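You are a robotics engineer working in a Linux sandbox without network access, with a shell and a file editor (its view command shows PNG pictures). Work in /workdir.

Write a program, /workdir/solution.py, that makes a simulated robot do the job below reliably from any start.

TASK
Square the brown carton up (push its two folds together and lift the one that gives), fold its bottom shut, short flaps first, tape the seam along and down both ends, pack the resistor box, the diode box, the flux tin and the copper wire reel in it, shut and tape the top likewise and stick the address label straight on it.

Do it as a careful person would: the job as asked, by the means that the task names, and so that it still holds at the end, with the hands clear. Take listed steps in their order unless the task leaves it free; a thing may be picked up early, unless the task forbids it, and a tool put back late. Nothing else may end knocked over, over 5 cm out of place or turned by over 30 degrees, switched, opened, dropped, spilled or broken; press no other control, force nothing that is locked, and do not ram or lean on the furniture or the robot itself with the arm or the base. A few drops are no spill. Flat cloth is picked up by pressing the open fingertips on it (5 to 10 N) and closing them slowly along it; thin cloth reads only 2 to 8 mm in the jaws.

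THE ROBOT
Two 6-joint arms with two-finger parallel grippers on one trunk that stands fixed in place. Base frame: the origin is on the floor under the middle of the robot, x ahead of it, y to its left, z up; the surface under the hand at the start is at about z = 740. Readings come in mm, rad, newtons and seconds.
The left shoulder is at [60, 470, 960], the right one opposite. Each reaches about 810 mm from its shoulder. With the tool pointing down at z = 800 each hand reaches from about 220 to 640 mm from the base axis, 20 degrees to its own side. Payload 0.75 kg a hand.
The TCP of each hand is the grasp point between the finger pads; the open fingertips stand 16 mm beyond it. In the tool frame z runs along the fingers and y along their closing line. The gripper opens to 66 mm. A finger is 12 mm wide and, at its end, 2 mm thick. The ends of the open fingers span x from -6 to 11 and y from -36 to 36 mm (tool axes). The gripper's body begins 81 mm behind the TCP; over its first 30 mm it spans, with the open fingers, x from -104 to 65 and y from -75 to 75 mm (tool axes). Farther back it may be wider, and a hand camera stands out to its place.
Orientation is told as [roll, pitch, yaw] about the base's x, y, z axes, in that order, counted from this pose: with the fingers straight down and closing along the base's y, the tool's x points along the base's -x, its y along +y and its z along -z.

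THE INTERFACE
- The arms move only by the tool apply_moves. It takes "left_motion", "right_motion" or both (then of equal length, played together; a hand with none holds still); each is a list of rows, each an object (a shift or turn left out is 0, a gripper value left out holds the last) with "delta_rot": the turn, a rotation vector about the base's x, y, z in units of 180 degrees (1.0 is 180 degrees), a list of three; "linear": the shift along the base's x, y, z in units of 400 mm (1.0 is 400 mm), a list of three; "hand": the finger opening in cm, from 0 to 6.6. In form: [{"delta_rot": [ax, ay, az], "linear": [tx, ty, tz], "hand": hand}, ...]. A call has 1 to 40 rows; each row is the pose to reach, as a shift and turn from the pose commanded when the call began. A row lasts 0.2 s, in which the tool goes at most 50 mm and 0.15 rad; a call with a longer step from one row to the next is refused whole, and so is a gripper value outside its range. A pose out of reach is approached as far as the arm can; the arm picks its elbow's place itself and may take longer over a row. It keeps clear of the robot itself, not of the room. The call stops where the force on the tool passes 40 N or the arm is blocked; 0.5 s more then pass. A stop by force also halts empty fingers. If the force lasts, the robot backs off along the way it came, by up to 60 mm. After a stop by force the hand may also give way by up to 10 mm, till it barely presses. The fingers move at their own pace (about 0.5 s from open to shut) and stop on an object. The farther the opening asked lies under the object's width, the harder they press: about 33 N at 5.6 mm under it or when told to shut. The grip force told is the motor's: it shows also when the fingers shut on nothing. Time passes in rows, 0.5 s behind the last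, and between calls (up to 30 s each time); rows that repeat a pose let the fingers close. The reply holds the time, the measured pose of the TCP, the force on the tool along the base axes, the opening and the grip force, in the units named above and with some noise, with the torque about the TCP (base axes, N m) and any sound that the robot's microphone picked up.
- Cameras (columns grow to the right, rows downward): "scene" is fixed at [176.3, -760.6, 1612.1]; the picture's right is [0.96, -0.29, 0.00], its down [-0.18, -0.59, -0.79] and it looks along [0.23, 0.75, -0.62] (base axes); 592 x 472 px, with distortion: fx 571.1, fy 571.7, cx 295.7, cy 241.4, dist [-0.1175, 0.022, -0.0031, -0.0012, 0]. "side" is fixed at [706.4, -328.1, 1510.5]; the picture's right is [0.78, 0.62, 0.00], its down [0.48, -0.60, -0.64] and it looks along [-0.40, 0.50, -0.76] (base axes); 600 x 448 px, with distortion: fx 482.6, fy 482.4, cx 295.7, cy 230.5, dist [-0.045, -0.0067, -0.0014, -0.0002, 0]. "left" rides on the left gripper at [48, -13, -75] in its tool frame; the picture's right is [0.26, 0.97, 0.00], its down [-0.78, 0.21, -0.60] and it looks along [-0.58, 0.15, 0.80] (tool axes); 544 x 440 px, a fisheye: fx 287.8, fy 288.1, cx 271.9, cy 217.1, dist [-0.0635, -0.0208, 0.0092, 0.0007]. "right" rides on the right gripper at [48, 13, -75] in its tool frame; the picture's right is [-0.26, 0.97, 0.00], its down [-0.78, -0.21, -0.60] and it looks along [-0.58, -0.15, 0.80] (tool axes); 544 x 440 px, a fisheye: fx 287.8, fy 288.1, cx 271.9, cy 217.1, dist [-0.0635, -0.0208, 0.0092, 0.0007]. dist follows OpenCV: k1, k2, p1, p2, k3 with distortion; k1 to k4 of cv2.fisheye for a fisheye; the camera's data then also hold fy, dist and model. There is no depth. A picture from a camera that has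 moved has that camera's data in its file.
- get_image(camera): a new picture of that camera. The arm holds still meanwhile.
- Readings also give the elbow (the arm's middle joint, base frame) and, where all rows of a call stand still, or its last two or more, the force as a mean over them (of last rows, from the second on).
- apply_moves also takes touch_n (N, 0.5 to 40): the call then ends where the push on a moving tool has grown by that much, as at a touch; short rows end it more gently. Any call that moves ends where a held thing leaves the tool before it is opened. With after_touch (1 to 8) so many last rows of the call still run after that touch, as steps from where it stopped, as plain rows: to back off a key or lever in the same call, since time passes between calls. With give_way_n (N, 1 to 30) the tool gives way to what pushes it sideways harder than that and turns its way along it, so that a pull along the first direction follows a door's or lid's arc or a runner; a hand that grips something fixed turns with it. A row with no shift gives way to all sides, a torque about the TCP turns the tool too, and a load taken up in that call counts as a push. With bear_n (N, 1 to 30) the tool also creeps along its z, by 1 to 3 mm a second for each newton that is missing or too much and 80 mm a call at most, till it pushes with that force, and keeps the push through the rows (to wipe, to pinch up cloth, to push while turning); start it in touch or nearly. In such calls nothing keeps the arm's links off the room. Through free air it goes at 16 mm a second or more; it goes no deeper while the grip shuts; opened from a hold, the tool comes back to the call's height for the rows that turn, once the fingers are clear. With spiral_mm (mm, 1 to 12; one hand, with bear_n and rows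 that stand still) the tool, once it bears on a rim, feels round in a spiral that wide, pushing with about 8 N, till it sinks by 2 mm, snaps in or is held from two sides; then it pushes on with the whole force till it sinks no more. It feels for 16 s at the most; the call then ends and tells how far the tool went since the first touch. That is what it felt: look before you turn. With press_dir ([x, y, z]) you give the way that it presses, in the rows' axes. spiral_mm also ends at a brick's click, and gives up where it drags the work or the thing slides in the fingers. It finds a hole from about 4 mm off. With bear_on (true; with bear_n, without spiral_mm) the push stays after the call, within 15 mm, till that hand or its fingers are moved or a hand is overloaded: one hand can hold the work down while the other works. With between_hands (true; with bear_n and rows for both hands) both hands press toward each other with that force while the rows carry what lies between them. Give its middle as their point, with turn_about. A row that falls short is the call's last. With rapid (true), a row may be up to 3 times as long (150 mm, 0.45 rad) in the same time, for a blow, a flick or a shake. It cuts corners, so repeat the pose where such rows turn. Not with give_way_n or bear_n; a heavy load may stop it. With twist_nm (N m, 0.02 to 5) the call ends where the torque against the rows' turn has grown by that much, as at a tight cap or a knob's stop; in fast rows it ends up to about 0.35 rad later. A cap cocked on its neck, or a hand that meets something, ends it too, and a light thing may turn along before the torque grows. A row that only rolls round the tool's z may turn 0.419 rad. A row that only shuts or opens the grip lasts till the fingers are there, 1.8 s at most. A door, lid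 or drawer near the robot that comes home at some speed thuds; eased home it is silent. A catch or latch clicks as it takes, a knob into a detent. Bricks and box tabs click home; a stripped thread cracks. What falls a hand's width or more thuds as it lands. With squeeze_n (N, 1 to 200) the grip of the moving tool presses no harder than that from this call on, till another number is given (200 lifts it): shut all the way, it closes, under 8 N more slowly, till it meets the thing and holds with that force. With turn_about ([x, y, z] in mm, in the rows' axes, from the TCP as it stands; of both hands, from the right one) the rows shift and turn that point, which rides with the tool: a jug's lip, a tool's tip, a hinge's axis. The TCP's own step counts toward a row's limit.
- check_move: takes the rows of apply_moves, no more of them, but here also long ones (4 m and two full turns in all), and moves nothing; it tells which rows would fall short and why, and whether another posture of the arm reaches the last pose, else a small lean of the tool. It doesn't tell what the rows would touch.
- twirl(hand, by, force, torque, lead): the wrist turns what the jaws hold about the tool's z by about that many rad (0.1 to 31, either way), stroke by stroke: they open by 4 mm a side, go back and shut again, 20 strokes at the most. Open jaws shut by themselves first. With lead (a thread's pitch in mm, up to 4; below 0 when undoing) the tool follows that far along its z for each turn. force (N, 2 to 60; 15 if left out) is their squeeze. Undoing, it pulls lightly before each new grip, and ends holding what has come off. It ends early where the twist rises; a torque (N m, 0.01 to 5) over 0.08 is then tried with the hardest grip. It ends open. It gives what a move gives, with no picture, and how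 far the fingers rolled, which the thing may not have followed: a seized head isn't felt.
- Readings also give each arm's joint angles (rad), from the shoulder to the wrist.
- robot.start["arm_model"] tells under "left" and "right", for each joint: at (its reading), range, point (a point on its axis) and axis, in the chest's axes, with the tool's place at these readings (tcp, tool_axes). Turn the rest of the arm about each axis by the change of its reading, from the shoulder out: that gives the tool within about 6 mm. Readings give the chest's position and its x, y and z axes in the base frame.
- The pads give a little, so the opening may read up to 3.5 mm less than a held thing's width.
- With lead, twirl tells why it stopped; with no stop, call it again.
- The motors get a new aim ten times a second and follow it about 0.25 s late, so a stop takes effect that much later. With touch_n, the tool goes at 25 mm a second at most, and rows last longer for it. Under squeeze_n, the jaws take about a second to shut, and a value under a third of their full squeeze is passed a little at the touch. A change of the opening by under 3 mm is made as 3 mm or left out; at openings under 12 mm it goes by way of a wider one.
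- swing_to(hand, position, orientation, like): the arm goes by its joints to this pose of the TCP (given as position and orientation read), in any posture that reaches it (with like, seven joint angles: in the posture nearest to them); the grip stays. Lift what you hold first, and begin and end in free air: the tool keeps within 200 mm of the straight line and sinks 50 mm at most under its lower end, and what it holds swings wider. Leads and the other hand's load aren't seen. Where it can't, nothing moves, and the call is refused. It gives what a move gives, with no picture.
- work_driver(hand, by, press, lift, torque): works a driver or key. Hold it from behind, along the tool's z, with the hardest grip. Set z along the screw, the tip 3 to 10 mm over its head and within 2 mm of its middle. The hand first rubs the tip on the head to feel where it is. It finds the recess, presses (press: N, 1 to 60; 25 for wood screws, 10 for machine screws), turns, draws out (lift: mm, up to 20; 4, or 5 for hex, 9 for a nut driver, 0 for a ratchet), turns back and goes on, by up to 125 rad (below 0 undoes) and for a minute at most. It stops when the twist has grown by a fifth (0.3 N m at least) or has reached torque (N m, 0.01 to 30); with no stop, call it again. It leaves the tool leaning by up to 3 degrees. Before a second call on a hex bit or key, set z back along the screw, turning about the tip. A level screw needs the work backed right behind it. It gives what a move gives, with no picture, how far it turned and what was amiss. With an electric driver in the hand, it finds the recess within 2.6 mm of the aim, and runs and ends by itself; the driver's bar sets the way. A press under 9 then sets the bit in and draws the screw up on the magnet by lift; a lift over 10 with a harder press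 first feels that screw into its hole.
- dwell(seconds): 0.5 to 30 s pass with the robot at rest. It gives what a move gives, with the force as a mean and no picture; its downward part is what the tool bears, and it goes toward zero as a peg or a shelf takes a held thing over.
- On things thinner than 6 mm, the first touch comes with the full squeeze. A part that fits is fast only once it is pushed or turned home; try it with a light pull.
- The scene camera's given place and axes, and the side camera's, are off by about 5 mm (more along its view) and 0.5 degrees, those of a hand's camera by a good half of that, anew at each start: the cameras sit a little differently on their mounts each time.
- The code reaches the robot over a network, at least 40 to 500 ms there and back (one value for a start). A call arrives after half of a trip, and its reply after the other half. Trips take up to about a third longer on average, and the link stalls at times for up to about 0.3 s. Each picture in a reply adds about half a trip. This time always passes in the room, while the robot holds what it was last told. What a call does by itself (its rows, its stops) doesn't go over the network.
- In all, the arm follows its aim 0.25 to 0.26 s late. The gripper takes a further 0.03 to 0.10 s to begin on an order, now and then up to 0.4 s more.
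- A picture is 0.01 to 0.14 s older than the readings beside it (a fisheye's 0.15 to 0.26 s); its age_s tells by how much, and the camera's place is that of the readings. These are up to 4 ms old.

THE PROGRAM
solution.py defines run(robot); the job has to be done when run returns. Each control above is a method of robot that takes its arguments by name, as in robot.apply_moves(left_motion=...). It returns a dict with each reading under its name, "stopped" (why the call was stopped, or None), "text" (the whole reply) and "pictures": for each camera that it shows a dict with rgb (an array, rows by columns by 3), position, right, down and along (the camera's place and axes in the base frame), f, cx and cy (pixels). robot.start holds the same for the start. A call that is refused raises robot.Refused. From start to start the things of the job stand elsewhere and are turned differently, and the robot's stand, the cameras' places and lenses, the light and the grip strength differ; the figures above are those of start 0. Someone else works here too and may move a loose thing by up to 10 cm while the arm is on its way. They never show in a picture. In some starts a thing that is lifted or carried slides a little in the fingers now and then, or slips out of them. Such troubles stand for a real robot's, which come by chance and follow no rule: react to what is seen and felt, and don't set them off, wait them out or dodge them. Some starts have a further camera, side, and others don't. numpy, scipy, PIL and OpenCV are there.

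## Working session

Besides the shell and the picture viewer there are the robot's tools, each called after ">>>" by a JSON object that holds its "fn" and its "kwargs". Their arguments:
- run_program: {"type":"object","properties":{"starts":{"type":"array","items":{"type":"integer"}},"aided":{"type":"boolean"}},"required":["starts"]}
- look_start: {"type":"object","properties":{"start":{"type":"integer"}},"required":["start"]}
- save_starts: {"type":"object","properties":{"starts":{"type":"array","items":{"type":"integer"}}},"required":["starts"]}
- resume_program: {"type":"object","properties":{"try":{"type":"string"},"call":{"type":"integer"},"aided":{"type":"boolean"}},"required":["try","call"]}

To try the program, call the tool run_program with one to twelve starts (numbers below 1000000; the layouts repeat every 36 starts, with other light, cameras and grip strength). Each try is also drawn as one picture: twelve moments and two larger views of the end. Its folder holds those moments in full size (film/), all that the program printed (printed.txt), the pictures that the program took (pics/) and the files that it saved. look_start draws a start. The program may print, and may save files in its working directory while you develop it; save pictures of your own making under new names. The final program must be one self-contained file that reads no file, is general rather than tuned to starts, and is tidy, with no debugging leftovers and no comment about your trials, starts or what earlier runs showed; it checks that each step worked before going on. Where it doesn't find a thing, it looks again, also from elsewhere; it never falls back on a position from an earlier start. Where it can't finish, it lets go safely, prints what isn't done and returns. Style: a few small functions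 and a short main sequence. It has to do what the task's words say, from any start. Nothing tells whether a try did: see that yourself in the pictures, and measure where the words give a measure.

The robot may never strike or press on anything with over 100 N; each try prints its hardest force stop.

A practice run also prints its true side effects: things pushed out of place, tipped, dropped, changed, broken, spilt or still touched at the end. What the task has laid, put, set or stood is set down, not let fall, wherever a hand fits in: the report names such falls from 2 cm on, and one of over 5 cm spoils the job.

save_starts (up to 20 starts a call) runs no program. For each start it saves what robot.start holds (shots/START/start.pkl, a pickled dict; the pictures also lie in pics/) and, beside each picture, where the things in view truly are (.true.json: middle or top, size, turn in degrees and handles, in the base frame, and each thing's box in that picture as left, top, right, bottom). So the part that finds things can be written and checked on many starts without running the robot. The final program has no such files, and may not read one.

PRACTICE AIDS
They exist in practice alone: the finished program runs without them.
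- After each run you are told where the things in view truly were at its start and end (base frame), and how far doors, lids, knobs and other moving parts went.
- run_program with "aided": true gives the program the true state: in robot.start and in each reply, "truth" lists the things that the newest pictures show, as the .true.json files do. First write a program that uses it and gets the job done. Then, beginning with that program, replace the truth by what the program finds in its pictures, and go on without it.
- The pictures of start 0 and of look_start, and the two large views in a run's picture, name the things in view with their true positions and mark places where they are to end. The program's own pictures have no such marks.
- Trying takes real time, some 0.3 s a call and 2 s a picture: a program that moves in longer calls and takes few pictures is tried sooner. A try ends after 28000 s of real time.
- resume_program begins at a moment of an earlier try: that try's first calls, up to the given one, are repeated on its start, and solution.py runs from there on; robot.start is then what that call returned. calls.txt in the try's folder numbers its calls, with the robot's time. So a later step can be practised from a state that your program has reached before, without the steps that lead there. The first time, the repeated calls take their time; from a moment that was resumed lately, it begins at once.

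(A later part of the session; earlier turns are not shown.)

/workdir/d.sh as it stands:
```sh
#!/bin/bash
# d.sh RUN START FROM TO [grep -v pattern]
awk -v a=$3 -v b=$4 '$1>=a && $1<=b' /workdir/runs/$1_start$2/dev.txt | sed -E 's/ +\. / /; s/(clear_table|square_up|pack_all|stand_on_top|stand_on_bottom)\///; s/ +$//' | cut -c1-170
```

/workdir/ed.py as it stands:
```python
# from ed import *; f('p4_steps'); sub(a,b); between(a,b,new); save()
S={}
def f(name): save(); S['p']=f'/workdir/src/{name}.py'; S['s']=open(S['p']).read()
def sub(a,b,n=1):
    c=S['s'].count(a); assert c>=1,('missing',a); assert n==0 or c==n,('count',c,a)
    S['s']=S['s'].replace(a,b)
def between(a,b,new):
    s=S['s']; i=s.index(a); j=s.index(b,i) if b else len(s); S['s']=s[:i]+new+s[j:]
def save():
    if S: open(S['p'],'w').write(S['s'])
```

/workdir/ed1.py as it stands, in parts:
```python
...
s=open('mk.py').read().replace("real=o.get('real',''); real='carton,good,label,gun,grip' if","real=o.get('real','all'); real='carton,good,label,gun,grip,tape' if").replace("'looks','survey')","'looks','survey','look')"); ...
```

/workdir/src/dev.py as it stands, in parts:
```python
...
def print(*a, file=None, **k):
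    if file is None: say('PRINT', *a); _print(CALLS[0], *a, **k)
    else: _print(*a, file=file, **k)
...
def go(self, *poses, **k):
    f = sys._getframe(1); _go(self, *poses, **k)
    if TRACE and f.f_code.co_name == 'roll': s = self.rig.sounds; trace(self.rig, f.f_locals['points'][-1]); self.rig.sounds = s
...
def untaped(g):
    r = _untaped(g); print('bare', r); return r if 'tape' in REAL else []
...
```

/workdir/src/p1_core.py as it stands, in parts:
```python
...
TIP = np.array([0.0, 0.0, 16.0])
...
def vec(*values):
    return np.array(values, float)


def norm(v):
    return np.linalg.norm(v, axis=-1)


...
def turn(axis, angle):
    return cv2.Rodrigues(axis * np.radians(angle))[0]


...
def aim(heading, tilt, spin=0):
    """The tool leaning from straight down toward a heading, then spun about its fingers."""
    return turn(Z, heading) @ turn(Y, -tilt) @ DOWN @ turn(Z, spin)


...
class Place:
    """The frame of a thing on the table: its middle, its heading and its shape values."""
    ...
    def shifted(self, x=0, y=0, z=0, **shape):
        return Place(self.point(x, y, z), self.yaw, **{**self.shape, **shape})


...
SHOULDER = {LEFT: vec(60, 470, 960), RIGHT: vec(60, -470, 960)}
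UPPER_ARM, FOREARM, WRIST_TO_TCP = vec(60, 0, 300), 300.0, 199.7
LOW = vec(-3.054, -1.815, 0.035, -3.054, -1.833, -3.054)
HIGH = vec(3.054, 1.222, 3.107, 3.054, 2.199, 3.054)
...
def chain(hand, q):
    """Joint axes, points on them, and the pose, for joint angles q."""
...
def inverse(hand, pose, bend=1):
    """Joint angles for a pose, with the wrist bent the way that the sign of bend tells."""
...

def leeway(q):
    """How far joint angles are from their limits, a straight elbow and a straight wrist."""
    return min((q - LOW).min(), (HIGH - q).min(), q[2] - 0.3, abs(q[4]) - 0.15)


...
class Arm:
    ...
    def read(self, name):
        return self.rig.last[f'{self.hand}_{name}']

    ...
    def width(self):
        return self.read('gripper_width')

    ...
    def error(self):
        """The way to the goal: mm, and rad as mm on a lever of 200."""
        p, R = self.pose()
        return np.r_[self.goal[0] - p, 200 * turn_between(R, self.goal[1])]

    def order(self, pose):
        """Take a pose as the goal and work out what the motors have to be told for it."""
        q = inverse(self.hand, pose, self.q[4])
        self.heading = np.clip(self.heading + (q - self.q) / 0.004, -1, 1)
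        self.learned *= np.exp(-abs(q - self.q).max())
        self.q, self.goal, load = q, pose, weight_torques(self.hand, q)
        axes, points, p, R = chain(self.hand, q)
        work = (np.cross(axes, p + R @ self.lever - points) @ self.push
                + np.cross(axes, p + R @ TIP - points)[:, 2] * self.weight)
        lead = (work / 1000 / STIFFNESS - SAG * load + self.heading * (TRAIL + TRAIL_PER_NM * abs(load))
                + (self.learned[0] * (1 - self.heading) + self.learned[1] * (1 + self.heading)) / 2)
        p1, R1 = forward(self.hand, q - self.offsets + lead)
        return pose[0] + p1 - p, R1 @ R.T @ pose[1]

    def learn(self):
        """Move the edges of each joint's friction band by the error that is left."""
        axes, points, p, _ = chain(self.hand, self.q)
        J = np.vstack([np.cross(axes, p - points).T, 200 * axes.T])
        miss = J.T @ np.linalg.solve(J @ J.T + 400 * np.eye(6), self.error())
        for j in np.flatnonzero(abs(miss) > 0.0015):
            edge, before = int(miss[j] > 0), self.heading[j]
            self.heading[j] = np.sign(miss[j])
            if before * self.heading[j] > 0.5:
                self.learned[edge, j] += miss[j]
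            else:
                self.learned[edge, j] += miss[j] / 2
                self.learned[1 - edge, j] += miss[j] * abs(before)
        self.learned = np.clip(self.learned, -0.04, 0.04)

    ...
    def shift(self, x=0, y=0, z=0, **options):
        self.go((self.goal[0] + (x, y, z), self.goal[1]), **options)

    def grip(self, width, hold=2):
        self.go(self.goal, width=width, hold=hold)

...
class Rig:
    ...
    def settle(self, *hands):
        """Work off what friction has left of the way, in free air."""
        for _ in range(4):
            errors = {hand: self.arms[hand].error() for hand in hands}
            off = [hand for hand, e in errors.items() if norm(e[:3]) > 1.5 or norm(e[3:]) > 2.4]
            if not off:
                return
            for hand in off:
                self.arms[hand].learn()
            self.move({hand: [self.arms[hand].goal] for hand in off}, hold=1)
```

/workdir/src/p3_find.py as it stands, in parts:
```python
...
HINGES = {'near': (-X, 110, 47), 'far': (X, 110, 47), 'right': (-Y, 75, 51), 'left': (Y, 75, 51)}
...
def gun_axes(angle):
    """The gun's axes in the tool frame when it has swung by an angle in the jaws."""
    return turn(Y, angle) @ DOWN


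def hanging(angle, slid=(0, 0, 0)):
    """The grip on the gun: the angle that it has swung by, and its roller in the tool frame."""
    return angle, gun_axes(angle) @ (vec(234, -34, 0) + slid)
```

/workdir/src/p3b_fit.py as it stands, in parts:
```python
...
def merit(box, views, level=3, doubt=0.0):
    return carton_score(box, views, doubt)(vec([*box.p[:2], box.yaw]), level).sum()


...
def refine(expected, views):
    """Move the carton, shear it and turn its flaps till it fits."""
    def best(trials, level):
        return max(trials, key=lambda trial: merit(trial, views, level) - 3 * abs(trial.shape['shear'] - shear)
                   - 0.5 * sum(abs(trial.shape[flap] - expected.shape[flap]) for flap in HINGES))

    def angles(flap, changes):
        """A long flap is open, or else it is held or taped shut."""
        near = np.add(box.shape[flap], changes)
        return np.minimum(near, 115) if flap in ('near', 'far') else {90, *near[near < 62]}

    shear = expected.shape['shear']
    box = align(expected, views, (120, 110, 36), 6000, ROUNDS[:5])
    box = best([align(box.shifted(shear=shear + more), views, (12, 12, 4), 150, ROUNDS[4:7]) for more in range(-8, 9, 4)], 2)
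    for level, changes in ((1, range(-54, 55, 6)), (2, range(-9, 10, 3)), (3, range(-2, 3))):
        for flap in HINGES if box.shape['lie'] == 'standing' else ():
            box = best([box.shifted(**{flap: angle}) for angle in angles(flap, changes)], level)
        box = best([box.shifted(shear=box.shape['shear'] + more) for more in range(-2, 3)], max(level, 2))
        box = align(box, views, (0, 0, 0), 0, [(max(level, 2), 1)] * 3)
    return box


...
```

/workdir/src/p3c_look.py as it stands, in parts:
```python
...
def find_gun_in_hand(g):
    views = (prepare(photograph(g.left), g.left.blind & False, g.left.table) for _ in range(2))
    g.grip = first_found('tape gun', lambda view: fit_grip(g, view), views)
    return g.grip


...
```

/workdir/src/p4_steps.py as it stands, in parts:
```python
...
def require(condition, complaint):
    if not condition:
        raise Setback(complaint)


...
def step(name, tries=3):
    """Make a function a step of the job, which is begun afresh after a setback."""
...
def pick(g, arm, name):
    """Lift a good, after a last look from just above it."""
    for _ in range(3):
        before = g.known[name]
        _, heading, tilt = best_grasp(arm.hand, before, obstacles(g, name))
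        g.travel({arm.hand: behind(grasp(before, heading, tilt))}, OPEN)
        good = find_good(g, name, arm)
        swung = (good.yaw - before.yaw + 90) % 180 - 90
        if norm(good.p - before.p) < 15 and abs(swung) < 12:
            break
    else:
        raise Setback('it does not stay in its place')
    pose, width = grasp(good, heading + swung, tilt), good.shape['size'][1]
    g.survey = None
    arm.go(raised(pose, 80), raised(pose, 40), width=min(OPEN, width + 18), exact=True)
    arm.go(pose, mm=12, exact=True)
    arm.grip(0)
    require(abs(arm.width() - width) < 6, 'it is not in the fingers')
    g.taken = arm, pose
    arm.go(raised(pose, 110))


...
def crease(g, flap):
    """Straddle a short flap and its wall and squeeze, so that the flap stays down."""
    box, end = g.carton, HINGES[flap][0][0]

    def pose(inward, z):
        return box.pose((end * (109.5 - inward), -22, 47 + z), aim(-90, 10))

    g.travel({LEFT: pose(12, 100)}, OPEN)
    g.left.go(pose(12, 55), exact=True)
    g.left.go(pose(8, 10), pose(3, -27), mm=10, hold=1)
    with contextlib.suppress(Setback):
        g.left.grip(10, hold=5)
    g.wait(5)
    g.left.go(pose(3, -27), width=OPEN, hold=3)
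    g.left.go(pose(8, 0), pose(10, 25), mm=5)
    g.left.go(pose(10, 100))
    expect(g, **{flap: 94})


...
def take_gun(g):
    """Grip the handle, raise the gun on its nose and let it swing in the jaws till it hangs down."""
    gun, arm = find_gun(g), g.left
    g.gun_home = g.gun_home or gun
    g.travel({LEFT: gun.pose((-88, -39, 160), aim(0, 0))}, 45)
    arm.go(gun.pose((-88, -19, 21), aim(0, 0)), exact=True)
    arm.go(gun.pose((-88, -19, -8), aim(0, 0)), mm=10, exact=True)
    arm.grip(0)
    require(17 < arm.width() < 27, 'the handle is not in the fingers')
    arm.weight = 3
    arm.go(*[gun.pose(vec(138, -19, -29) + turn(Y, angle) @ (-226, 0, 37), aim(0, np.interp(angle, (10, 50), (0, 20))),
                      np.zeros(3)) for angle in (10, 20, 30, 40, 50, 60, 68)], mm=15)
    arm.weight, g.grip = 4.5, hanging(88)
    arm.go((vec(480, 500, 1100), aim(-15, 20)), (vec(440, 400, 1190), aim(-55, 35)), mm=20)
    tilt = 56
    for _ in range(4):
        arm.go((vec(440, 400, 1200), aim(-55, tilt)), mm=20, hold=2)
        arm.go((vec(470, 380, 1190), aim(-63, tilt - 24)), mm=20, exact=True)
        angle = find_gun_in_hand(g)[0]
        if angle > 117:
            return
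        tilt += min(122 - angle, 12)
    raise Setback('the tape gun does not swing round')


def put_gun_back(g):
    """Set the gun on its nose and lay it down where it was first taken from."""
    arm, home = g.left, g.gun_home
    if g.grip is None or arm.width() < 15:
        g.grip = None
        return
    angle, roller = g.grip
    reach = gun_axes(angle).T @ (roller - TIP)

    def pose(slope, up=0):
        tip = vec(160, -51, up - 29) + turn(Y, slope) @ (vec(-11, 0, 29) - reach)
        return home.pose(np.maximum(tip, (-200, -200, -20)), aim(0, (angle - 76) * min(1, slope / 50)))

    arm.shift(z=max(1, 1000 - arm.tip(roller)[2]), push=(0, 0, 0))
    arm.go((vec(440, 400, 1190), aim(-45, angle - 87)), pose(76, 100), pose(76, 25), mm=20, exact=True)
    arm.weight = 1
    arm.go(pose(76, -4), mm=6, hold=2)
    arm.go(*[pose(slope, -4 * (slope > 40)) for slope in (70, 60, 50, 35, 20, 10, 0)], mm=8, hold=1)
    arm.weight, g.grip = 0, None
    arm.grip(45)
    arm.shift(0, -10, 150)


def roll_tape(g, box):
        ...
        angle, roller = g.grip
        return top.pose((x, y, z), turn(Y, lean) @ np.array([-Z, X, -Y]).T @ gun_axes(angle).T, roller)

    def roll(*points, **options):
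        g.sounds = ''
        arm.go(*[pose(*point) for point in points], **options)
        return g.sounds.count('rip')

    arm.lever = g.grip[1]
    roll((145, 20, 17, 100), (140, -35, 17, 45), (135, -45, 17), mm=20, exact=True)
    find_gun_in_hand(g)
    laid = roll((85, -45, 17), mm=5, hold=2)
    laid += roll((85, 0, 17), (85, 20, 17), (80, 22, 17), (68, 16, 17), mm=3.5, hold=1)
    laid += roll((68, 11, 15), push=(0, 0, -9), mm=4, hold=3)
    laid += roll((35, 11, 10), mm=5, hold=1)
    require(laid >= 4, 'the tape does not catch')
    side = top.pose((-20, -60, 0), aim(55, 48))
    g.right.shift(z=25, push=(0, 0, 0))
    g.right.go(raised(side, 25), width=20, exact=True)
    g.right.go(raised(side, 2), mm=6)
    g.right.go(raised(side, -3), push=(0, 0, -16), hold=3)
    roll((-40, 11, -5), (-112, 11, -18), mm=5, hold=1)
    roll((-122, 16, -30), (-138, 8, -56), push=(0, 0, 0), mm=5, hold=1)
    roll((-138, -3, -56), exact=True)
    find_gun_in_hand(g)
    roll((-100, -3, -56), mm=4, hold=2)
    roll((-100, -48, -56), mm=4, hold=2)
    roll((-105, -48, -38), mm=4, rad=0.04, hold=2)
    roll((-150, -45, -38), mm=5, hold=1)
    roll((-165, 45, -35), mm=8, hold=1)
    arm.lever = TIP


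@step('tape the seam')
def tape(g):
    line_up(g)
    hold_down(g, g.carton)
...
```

```bash
cd /workdir; python3 - <<'E'
from ed import *
f('p4_steps')
between("    arm.lever = g.grip[1]\n","    side = top.pose",'''    def roll_wall(end, lean, heights, rips):
        """Press harder each time till the tape is heard; the gun yields, so the roller runs 20 mm lower than told."""
        for depth in (44, 54, 64):
            rips -= roll(*[(end * (125 - depth), z + 20, lean) for z in heights], mm=3.5, hold=2)
            if rips <= 0:
                return

    arm.lever = g.grip[1]
    roll((145, 20, 17, 100), (140, -35, 17, 45), (135, -50, 17), mm=20, exact=True)
    find_gun_in_hand(g)
    roll((120, -52, 17), mm=5)
    roll_wall(1, 17, (-58, -58, -58, -8), 3)
    roll((92, 30, 17), (88, 32, 17), (78, 18, 17), mm=3.5, hold=1)
    laid = roll((75, 9, 15), push=(0, 0, -10), mm=4, hold=3) + roll((30, 9, 10), mm=5, hold=1)
    require(laid >= 2, 'the tape does not catch')
''')
between("    roll((-40, 11, -5)","    arm.lever = TIP",'''    roll((-40, 9, -5), (-112, 9, -18), mm=5, hold=1)
    roll((-122, 16, -30), (-138, 8, -56), push=(0, 0, 0), mm=5, hold=1)
    roll((-138, -5, -56), exact=True)
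    find_gun_in_hand(g)
    roll((-120, -5, -56), mm=4)
    roll_wall(-1, -56, (-14, -14, -14, -56), 1)
    roll((-105, -48, -38), mm=4, rad=0.04, hold=2)
    roll((-150, -45, -38), mm=5, hold=1)
    roll((-165, 45, -35), mm=8)
    roll((-140, 85, -20, 40), mm=15)
''')
sub("    arm.shift(z=max(1, 1000 - arm.tip(roller)[2]), push=(0, 0, 0))\n    arm.go((vec(440, 400, 1190), aim(-45, angle - 87)), pose(76, 100), pose(76, 25), mm=20, exact=True)\n",
"    arm.go(pose(76, 100), pose(76, 25), mm=20, exact=True)\n")
sub("    angle, roller = g.grip\n    reach =",'''    with contextlib.suppress(Setback):
        arm.shift(z=max(1, 1000 - arm.tip(g.grip[1])[2]), push=(0, 0, 0))
    arm.go((vec(440, 400, 1190), aim(-45, g.grip[0] - 87)), mm=20)
    with contextlib.suppress(Setback):
        find_gun_in_hand(g)
    angle, roller = g.grip
    reach =''')
sub('''@step('tape the seam')
def tape(g):
''','''@step('tape the seam', tries=5)
def tape(g):
    if g.carton.shape['left'] == 90 and not len(untaped(g)):
        return
''')
save()
E
cat > t32.py <<'E'
from off import *
exec(open('src/p4_steps.py').read())
for pt in [(145,20,17,100),(135,-50,17),(81,-38,17),(61,12,17),(88,32,17),(-138,8,-56),(-138,-5,-56),(-81,6,-56),(-61,6,-56),(-61,-36,-56),(-150,-45,-38),(-165,45,-35),(-140,85,-20,40),(-140,153,-20,40)]:
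    o=[]
    for zc in (866,792.5):
        W=[]
        for a,sl,dx,dy,yaw in itertools.product((116,122,128),(0,15),(-11,11),(-12,12),(31,39)):
            top=Place((378+dx,186+dy,zc+55),yaw); angle,roller=hanging(a,(sl,0,0)); x,z,lean,*y=pt
            P=top.pose((x,y[0] if y else 0,z),turn(Y,lean)@np.array([-Z,X,-Y]).T@gun_axes(angle).T,roller); q=inverse(LEFT,P)
            m=np.r_[q-LOW,HIGH-q,q[2]-.3,abs(q[4])-.15]; W.append((m.min(),m.argmin(),a,chain(LEFT,q)[1][3][0]))
        o.append('%.2f lim%d a%d wristx %d'%(*min(W)[:3],min(w[3] for w in W)))
    print(pt,o)
for a in (116,122,128,140):
  for gx,gy in ((393,540),(500,540),(500,600),(440,600)):
    home=Place((gx,gy,769),0); angle,roller=hanging(a,(8,0,0)); reach=gun_axes(angle).T@(roller-TIP)
    def pose(slope,up=0):
        tip=vec(160,-51,up-29)+turn(Y,slope)@(vec(-11,0,29)-reach)
        return home.pose(np.maximum(tip,(-200,-200,-20)),aim(0,(angle-76)*min(1,slope/50)))
    print(a,gx,gy,['%.2f'%leeway(inverse(LEFT,p)) for p in [(vec(440,400,1190),aim(-45,a-87)),pose(76,100),pose(76,0),pose(50),pose(35),pose(20),pose(0)]])
E
python3 t32.py
```

```text
(145, 20, 17, 100) ['-0.10 lim12 a116 wristx 453', '0.35 lim10 a116 wristx 453']
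(135, -50, 17) ['-0.10 lim12 a116 wristx 508', '0.37 lim12 a116 wristx 508']
(81, -38, 17) ['0.30 lim12 a116 wristx 466', '0.67 lim10 a116 wristx 466']
(61, 12, 17) ['-0.10 lim12 a116 wristx 451', '0.56 lim10 a116 wristx 451']
(88, 32, 17) ['-0.10 lim12 a116 wristx 472', '0.26 lim12 a116 wristx 472']
(-138, 8, -56) ['0.23 lim10 a116 wristx -87', '0.36 lim10 a116 wristx -87']
(-138, -5, -56) ['0.25 lim10 a116 wristx -87', '0.38 lim10 a116 wristx -87']
(-81, 6, -56) ['0.37 lim10 a116 wristx -38', '0.50 lim10 a116 wristx -38']
(-61, 6, -56) ['0.42 lim10 a116 wristx -21', '0.54 lim10 a116 wristx -21']
(-61, -36, -56) ['0.49 lim10 a116 wristx -21', '0.60 lim10 a116 wristx -21']
(-150, -45, -38) ['0.49 lim10 a116 wristx -16', '0.66 lim10 a116 wristx -16']
(-165, 45, -35) ['0.09 lim12 a116 wristx -13', '0.45 lim10 a116 wristx -13']
(-140, 85, -20, 40) ['0.27 lim10 a116 wristx 71', '0.56 lim10 a116 wristx 71']
(-140, 153, -20, 40) ['-0.10 lim12 a116 wristx 71', '0.30 lim10 a116 wristx 71']
116 393 540 ['0.66', '0.67', '0.35', '0.23', '0.36', '0.41', '0.40']
116 500 540 ['0.66', '0.78', '0.46', '0.24', '0.38', '0.47', '0.57']
116 500 600 ['0.66', '0.82', '0.51', '0.30', '0.43', '0.51', '0.60']
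116 440 600 ['0.66', '0.74', '0.43', '0.30', '0.41', '0.46', '0.50']
122 393 540 ['0.76', '0.52', '0.20', '0.11', '0.28', '0.37', '0.40']
122 500 540 ['0.76', '0.60', '0.29', '0.09', '0.28', '0.42', '0.58']
122 500 600 ['0.76', '0.65', '0.35', '0.19', '0.34', '0.46', '0.60']
122 440 600 ['0.76', '0.59', '0.29', '0.21', '0.33', '0.41', '0.50']
128 393 540 ['0.85', '0.37', '0.06', '0.06', '0.20', '0.32', '0.41']
128 500 540 ['0.85', '0.43', '0.13', '-0.01', '0.18', '0.37', '0.58']
128 500 600 ['0.85', '0.48', '0.21', '0.14', '0.26', '0.41', '0.60']
128 440 600 ['0.85', '0.44', '0.18', '0.19', '0.27', '0.37', '0.50']
140 393 540 ['1.01', '0.09', '0.10', '0.28', '0.09', '0.24', '0.41']
140 500 540 ['1.01', '0.10', '-0.00', '0.21', '0.01', '0.26', '0.58']
140 500 600 ['1.01', '0.21', '0.11', '0.29', '0.15', '0.31', '0.61']
140 440 600 ['1.01', '0.21', '0.17', '0.36', '0.21', '0.29', '0.51']
```

```bash
cd /workdir; cat > t32.py <<'E'
from off import *
for pt in [(145,20,17,100),(130,0,10,100),(140,-35,17,45),(135,-50,17),(81,-38,17),(81,12,17),(81,12,14),(61,12,14),(92,30,12),(88,32,10),(75,18,12),(-165,45,-35),(-155,35,-30),(-140,85,-20,40)]:
    o=[]
    for a in (117,120,124):
        W=[]
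        for sl,dx,dy,yaw in itertools.product((0,15),(-11,11),(-12,12),(31,39)):
            top=Place((378+dx,186+dy,866+55),yaw); angle,roller=hanging(a,(sl,0,0)); x,z,lean,*y=pt
            P=top.pose((x,y[0] if y else 0,z),turn(Y,lean)@np.array([-Z,X,-Y]).T@gun_axes(angle).T,roller)
            W.append(norm(P[0]-P[1][:,2]*WRIST_TO_TCP-SHOULDER[LEFT]))
        o.append('%d/%d'%(np.mean(W),max(W)))
    print(pt,o)
E
python3 t32.py; grep -h "grip TRUE" runs/090*/dev.txt | grep roll_tape | awk '{print $9,$10}' | tr '\n' ' '
```

```text
(145, 20, 17, 100) ['589/621', '581/614', '571/604']
(130, 0, 10, 100) ['545/574', '538/567', '527/557']
(140, -35, 17, 45) ['577/608', '569/600', '558/589']
(135, -50, 17) ['588/619', '580/611', '569/600']
(81, -38, 17) ['561/590', '552/582', '540/570']
(81, 12, 17) ['591/619', '582/610', '570/599']
(81, 12, 14) ['584/611', '575/603', '563/591']
(61, 12, 14) ['574/600', '565/592', '552/580']
(92, 30, 12) ['597/624', '588/615', '576/604']
(88, 32, 10) ['592/618', '583/609', '571/598']
(75, 18, 12) ['580/607', '572/598', '560/586']
(-165, 45, -35) ['565/600', '556/590', '543/578']
(-155, 35, -30) ['550/582', '541/573', '528/560']
(-140, 85, -20, 40) ['555/581', '547/572', '534/560']
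138,-33,200 q136 133,-31,210 q129 109,-33,220 q140 103,-31,229 q127 135,-33,206 q148 134,-30,213 q138 141,-35,201 q126 134,-32,211 q118 130,-34,209 q130 126,-32,216 q119 131,-34,206 q127 195,-32,158 q105 121,-34,213 q125 113,-32,221 q122 130,-34,208 q126 120,-31,218 q127 126,-35,216 q137 112,-32,228 q122 132,-35,210 q133 121,-34,219 q132 112,-34,218 q134 105,-32,227 q130 113,-35,218 q132 103,-32,228 q119 113,-34,218 q132 120,-33,219 q118 109,-32,229 q101 132,-33,213 q115 123,-31,222 q112 122,-34,217 q113 115,-32,223 q110 
```

```bash
cd /workdir; python3 - <<'E'
from ed import *
f('p4_steps')
sub("roll((92, 30, 17), (88, 32, 17), (78, 18, 17), mm=3.5, hold=1)","roll((90, 30, 15), (84, 31, 14), (74, 18, 14), mm=3.5, hold=1)")
sub("roll((75, 9, 15), push","roll((72, 9, 14), push")
sub("roll((-165, 45, -35), mm=8)","roll((-160, 35, -33), mm=8)")
sub("if angle > 117:","if angle > 118:")
sub("tilt += min(122 - angle, 12)","tilt += min(123 - angle, 12)")
sub("aim(0, (angle - 76) * min(1, slope / 50)))","aim(0, (angle - steep) * min(1, slope / 60)))")
sub("    reach = gun_axes(angle).T @ (roller - TIP)\n","    reach, steep = gun_axes(angle).T @ (roller - TIP), max(76, angle - 47)\n")
sub("pose(76, 100), pose(76, 25)","pose(steep, 100), pose(steep, 25)")
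sub("pose(76, -4)","pose(steep, -4)")
f('p1_core')
sub('''def leeway(q):''','''def within_reach(hand, pose):
    """The pose, drawn toward the shoulder if the arm would be stretched out for it."""
    out = pose[0] - pose[1][:, 2] * WRIST_TO_TCP - SHOULDER[hand]
    return pose[0] - out * max(0, 1 - 602 / norm(out)), pose[1]


def leeway(q):''')
sub("        q = inverse(self.hand, pose, self.q[4])\n        self.heading = np.clip","        pose = within_reach(self.hand, pose)\n        q = inverse(self.hand, pose, self.q[4])\n        self.heading = np.clip")
save()
E
for s in "1 90 100" "2 545 556" ; do set -- $s; ./d.sh 090 $1 $2 $3; done; ./d.sh 090 1 690 760 | grep -E "TRUE|PRINT"; grep -h "carton TRUE" runs/090*/dev.txt | python3 -c "
import sys,re
for l in sys.stdin:
    m=re.findall(r'(\d+),(\d+),(\d+) y(-?\d+) l(\w+(?: end)?) s(\d+) c\d n(-?\d+) f(-?\d+) r(-?\d+) l(-?\d+)',l)
    if len(m)<2: print(l[:170].strip()); continue
    a,b=[[int(x) for i,x in enumerate(k) if i!=4] for k in m]; d=[y-x for x,y in zip(a,b)]
    if a[7]>80 and a[8]>80: d[5]=d[6]=0 if min(b[5],b[6])>60 else 99
    if max(map(abs,d[:3]))>9 or abs(d[3])>3 or abs(d[4])>5 or max(map(abs,d[5:]))>9: print(l.split()[0],l.split()[1],a,d,l.split()[-2])
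"
```

```text
90 park/pick t227 r 385,-94,796 e0,0,-2 F2,1,2 w62
91 park/pick t228 r 384,-96,790 e2,1,5 F2,2,2 w62
92 park/pick t229 r 387,-95,796 e-1,0,-2 F-6,-5,0 w62
93 park/pick t231 r 387,-94,796 e-1,-1,-2 F5,6,-2 w62
94 park/pick t232 r 386,-95,793 e0,0,0 F7,7,-2 w62
95 park/pick t234 r 383,-96,752 e2,1,2 F-1,-2,2 w62
96 park/pick t235 r 386,-93,755 e0,-1,-1 F-5,-5,0 w62
97 park/pick t236 r 386,-93,755 e0,-1,-1 F-4,-3,2 w62
98 park/pick t237 r 386,-96,754 e0,1,0 F-2,-1,2 w62
99 park/pick t239 r 385,-97,752 e1,2,2 F-4,-3,2 w0
99 PRINT move the diode box out of the way: it is not in the fingers
100 withdraw/release t240 l 332,430,1077 e0,0,0 F0,0,0 w66
545 pack/pick t1121 l 451,-92,790 e0,0,2 F3,-6,-3 w66
546 pack/pick t1123 l 454,-92,761 e-3,-1,-8 F-4,8,2 w66
547 pack/pick t1124 l 452,-93,755 e-2,0,-3 F-2,4,2 w66
548 pack/pick t1125 l 451,-95,755 e-1,2,-3 F0,-1,2 w66
549 pack/pick t1126 l 449,-92,749 e1,-1,3 F-4,7,2 w66
550 pack/pick t1127 l 452,-96,765 e-1,3,-13 F0,2,-3 w66
551 pack/pick t1129 l 452,-97,766 e-1,5,-14 F3,-5,0 w50
552 pack/pick t1131 l 449,-94,868 e2,1,-6 F2,-4,0 w0 stopped in row 4 (left hand): the held thing left the tool; the commanded pose is now the measured one
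553 pack/pick t1132 l 448,-92,867 e1,-2,1 F-2,5,-3 w0
554 pack/pick t1133 r 297,-170,1015 e0,0,0 F1,0,0 w66
554 PRINT pack the flux tin: stopped in row 4 (left hand): the held thing left the tool; the commanded pose is now the measured one
555 withdraw/release t1134 l 446,-92,866 e1,-1,1 F-3,5,-2 w0
556 withdraw/release t1135 r 297,-170,1015 e0,0,0 F1,-1,-1 w66
690 fold_shorts/find_carton carton TRUE 372,182,792 y30 lstanding s92 c1 n56 f55 r-52 l-52 t0 GOT 378,183,792 y30 lstanding s92 c1 n57 f56 r-50 l-53 q108 2.0s
708 fold_shorts/find_carton carton TRUE 376,186,792 y31 lstanding s92 c1 n56 f84 r-52 l-52 t0 GOT 382,186,792 y31 lstanding s92 c1 n57 f85 r-50 l-53 q108 1.7s
727 fold_shorts/find_carton carton TRUE 375,184,792 y30 lstanding s92 c1 n98 f84 r-52 l-52 t0 GOT 381,185,792 y30 lstanding s92 c1 n99 f85 r-51 l-53 q112 1.7s
727 PRINT fold the short flaps: they spring back
737 fold_shorts/find_carton carton TRUE 375,184,792 y30 lstanding s92 c1 n98 f84 r-52 l-52 t0 GOT 381,185,792 y30 lstanding s93 c1 n98 f85 r-51 l-53 q108 2.0s
754 fold_shorts/find_carton carton TRUE 374,188,792 y29 lstanding s92 c1 n97 f99 r-52 l-52 t0 GOT 380,189,792 y29 lstanding s92 c1 n99 f100 r-51 l-53 q106 1.9s
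79 clear_table/find_carton [451, 283, 746, 2, 2, 0, 0, 0, 0] [11, -2, -1, -1, 0, 0, 0, 0, 0] q87,45
152 square_up/lay_ready/find_carton [360, 266, 746, 1, 2, 0, 0, 0, 0] [10, -1, -1, -1, 0, 0, 0, 0, 0] q89,55
268 fold_shorts/find_carton [376, 194, 866, 34, 88, 64, 101, 0, 0] [10, -4, 0, 0, 1, -1, 0, 2, -1] q88
473 pack_all/haul/find_carton [338, 291, 792, 6, 92, 0, 0, -55, -54] [10, -2, 0, 0, 0, 0, 0, -1, 0] q95
503 pack_all/pack/find_carton [338, 291, 792, 6, 92, 0, 0, -55, -54] [10, -2, 0, -1, 0, -1, 0, -1, 0] q94
535 pack_all/pack/find_carton [338, 290, 792, 6, 92, 0, 0, -55, -54] [10, -2, 0, -1, 0, -1, 0, -1, 0] q95
564 pack_all/pack/find_carton [338, 290, 792, 6, 92, 0, 0, -55, -54] [10, -3, 0, -1, 0, -1, 0, -1, 0] q97
594 pack_all/pack/find_carton [338, 290, 792, 6, 92, 0, 0, -55, -54] [10, -2, 0, -1, 0, 0, 0, -1, 0] q97
626 pack_all/haul/find_carton [338, 290, 792, 6, 92, 0, 0, -55, -54] [10, -3, 0, 0, 0, 0, -1, 0, 0] q94
807 tape/line_up/find_carton [375, 190, 792, 35, 92, 100, 96, 90, 90] [9, -3, 0, 0, 1, 0, 0, 0, -29] q81
819 tape/find_carton [375, 190, 792, 35, 92, 100, 96, 90, 90] [10, -3, 0, -1, 1, 0, 0, 0, 0] q99
840 tape/line_up/find_carton [375, 190, 792, 35, 92, 100, 96, 90, 90] [8, -4, 0, 0, 1, 0, 0, 0, -29] q82
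851 tape/find_carton [375, 189, 792, 35, 92, 100, 96, 90, 90] [10, -3, 0, 0, 1, 0, 0, 0, 0] q101
264 fold_longs/find_carton [386, 188, 866, 34, 87, 99, 99, 48, 49] [-4, -1, 0, 1, 1, 15, 0, 2, -2] q87
357 tape/line_up/find_carton [315, 114, 866, 37, 91, 99, 100, 90, 90] [-5, 1, 0, 0, -1, 99, 99, 0, 0] q85
368 tape/line_up/find_carton [396, 170, 866, 35, 91, 99, 100, 90, 90] [-3, 2, 0, 0, 1, 99, 99, 0, 0] q87
382 tape/line_up/find_carton [388, 184, 866, 35, 91, 98, 99, 90, 90] [-4, 2, 0, 0, 1, 99, 99, 0, 0] q86
396 tape/find_carton [390, 183, 866, 35, 91, 98, 99, 90, 90] [-4, 0, 0, 0, 1, 99, 99, 0, 0] q94
458 tape/untaped/find_carton [388, 184, 866, 35, 91, 99, 99, 90, 90] [-3, 1, 0, 0, 1, 99, 99, 0, -29] q70
480 tape/line_up/find_carton [388, 184, 866, 35, 91, 99, 99, 90, 90] [-3, 1, 0, 0, 1, 99, 99, 0, -29] q73
495 tape/find_carton [389, 183, 866, 35, 91, 99, 99, 90, 90] [-5, 1, 0, 0, 1, 99, 99, 0, 0] q84
564 tape/untaped/find_carton [388, 185, 866, 35, 91, 99, 99, 90, 90] [-4, 1, 0, 0, 1, 99, 99, 0, -29] q72
192 stand_on_top/find_carton carton TRUE 378,186,866 y33 lstanding s78 c0 n0 f0 r0 l0 t0 GOT None q18 4.2s
```

```bash
cd /workdir; python3 - <<'E'
from ed import *
f('p1_core')
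sub("                self.learned[edge, j] += miss[j]\n","                self.learned[:, j] += miss[j]\n")
sub("        for _ in range(4):\n            errors","        for allowed in (1.5, 1.8, 2.3, 3, 4, 5):\n            errors")
sub("if norm(e[:3]) > 1.5 or norm(e[3:]) > 2.4]","if max(norm(e[:3]), norm(e[3:]) / 1.6) > allowed]")
f('p4_steps')
sub("    arm.go(pose, mm=12, exact=True)\n    arm.grip(0)\n    require(abs(arm.width() - width) < 6","    arm.go(pose, mm=12, exact=True)\n    require(arm.error()[2] > -7, 'a finger has come down on it')\n    arm.grip(0)\n    require(abs(arm.width() - width) < 6")
f('p3b_fit')
between("    def best(trials, level):","    shear = expected",'''    def best(trials, level, doubt=0.0):
        return max(trials, key=lambda trial: merit(trial, views, level, doubt) - 3 * abs(trial.shape['shear'] - shear)
                   - 0.5 * sum(abs(trial.shape[flap] - expected.shape[flap]) for flap in HINGES))

''')
between("    for level, changes in ((1, range(-54","        box = best([box.shifted(shear=box",'''    folded = expected.shape['left'] > 38
    if folded:
        box = best([box.shifted(left=angle, right=angle) for angle in (47, 90)], 2, 0.2)
    loose = () if box.shape['lie'] != 'standing' or box.shape['left'] == 90 else ('left', 'right') if folded else HINGES
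    for level, changes in ((1, range(-54, 55, 6)), (2, range(-9, 10, 3)), (3, range(-2, 3))):
        for flap in loose:
            most = 115 if HINGES[flap][0][0] else 62
            box = best([box.shifted(**{flap: min(most, box.shape[flap] + more)}) for more in changes], level)
''')
save()
E
cat t21.py t22.py | cut -c1-220
```

```text
from off import *
from multiprocessing import Pool
cv2.setNumThreads(1)
def do(run):
    L=log(run); B=blinds(L); out=[]; seen=None
    for i,e in enumerate(L):
        if e['kind']!='carton' or e['true'] is None: continue
        g,vs=prep(e,B); t=rich(e['true']); g.seen=seen; seen=t
        if g.carton is not None: g.carton.p[2]=min((745.5,818,866,854,792.5),key=lambda z:abs(z-g.carton.p[2]))
        if e['where'].startswith('push_sh') and g.carton.shape['near']>30: g.carton.shape['shear']=87
        if len(sys.argv)>1 and not eval(sys.argv[1]): continue
        t0=time.time(); got=fit_carton(g,vs); got=got or Place((0,0,0),0,**FLAT_SHAPE); got.quality=np.array(QUALITY); got.time=time.time()-t0; out.append((run,i,e['where'],len(vs),g.carton,t,got))
    return out
if __name__=='__main__':
    R=sum(Pool(2).map(do,RUNS,1),[]); pickle.dump(R,open('v/cart.pkl','wb')); print('time',np.mean([r[6].time for r in R]))
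from off import *
R=pickle.load(open('v/cart.pkl','rb')); n=0; Q={}
for run in RUNS:
    r=[x for x in R if x[0]==run]
    if not r: continue
    D=np.array([[*(got.p-t.p)[:2],got.yaw-t.yaw]+[got.shape[k]-t.shape[k] for k in ('shear',*HINGES)] if got else [99]*8 for _,_,_,_,p,t,got in r]); m=np.median(D,0); m[3:]=0
    for x,d in zip(r,D):
        if x[5].shape['left']>30: d[4:6]=0
        bad=(abs(d-m)>(5,5,2,5,9,9,9,9)).any()
        if bad:
            n+=1
            if n<30: print(run[1:3]+'_'+run[9:],x[1],x[2].replace('/find_carton','')[:12],x[3],np.round(d-m).astype(int),sh(x[5])[14:],x[6] and '%.2f'%x[6].quality.max())
        else: Q.setdefault((x[2],x[3]),[]).append(x[6].quality.max())
print(n,'bad of',len(R))
for k,q in Q.items(): print(k,len(q),'%.2f %.2f %.2f'%tuple(np.percentile(q,(0,50,100))))
```

```bash
cd /workdir; python3 mk.py quit=6; (python3 t21.py "t.shape['left']>30" > v/t21.out 2>&1; python3 t22.py >> v/t21.out 2>&1) &
```

```text
(no output)
```

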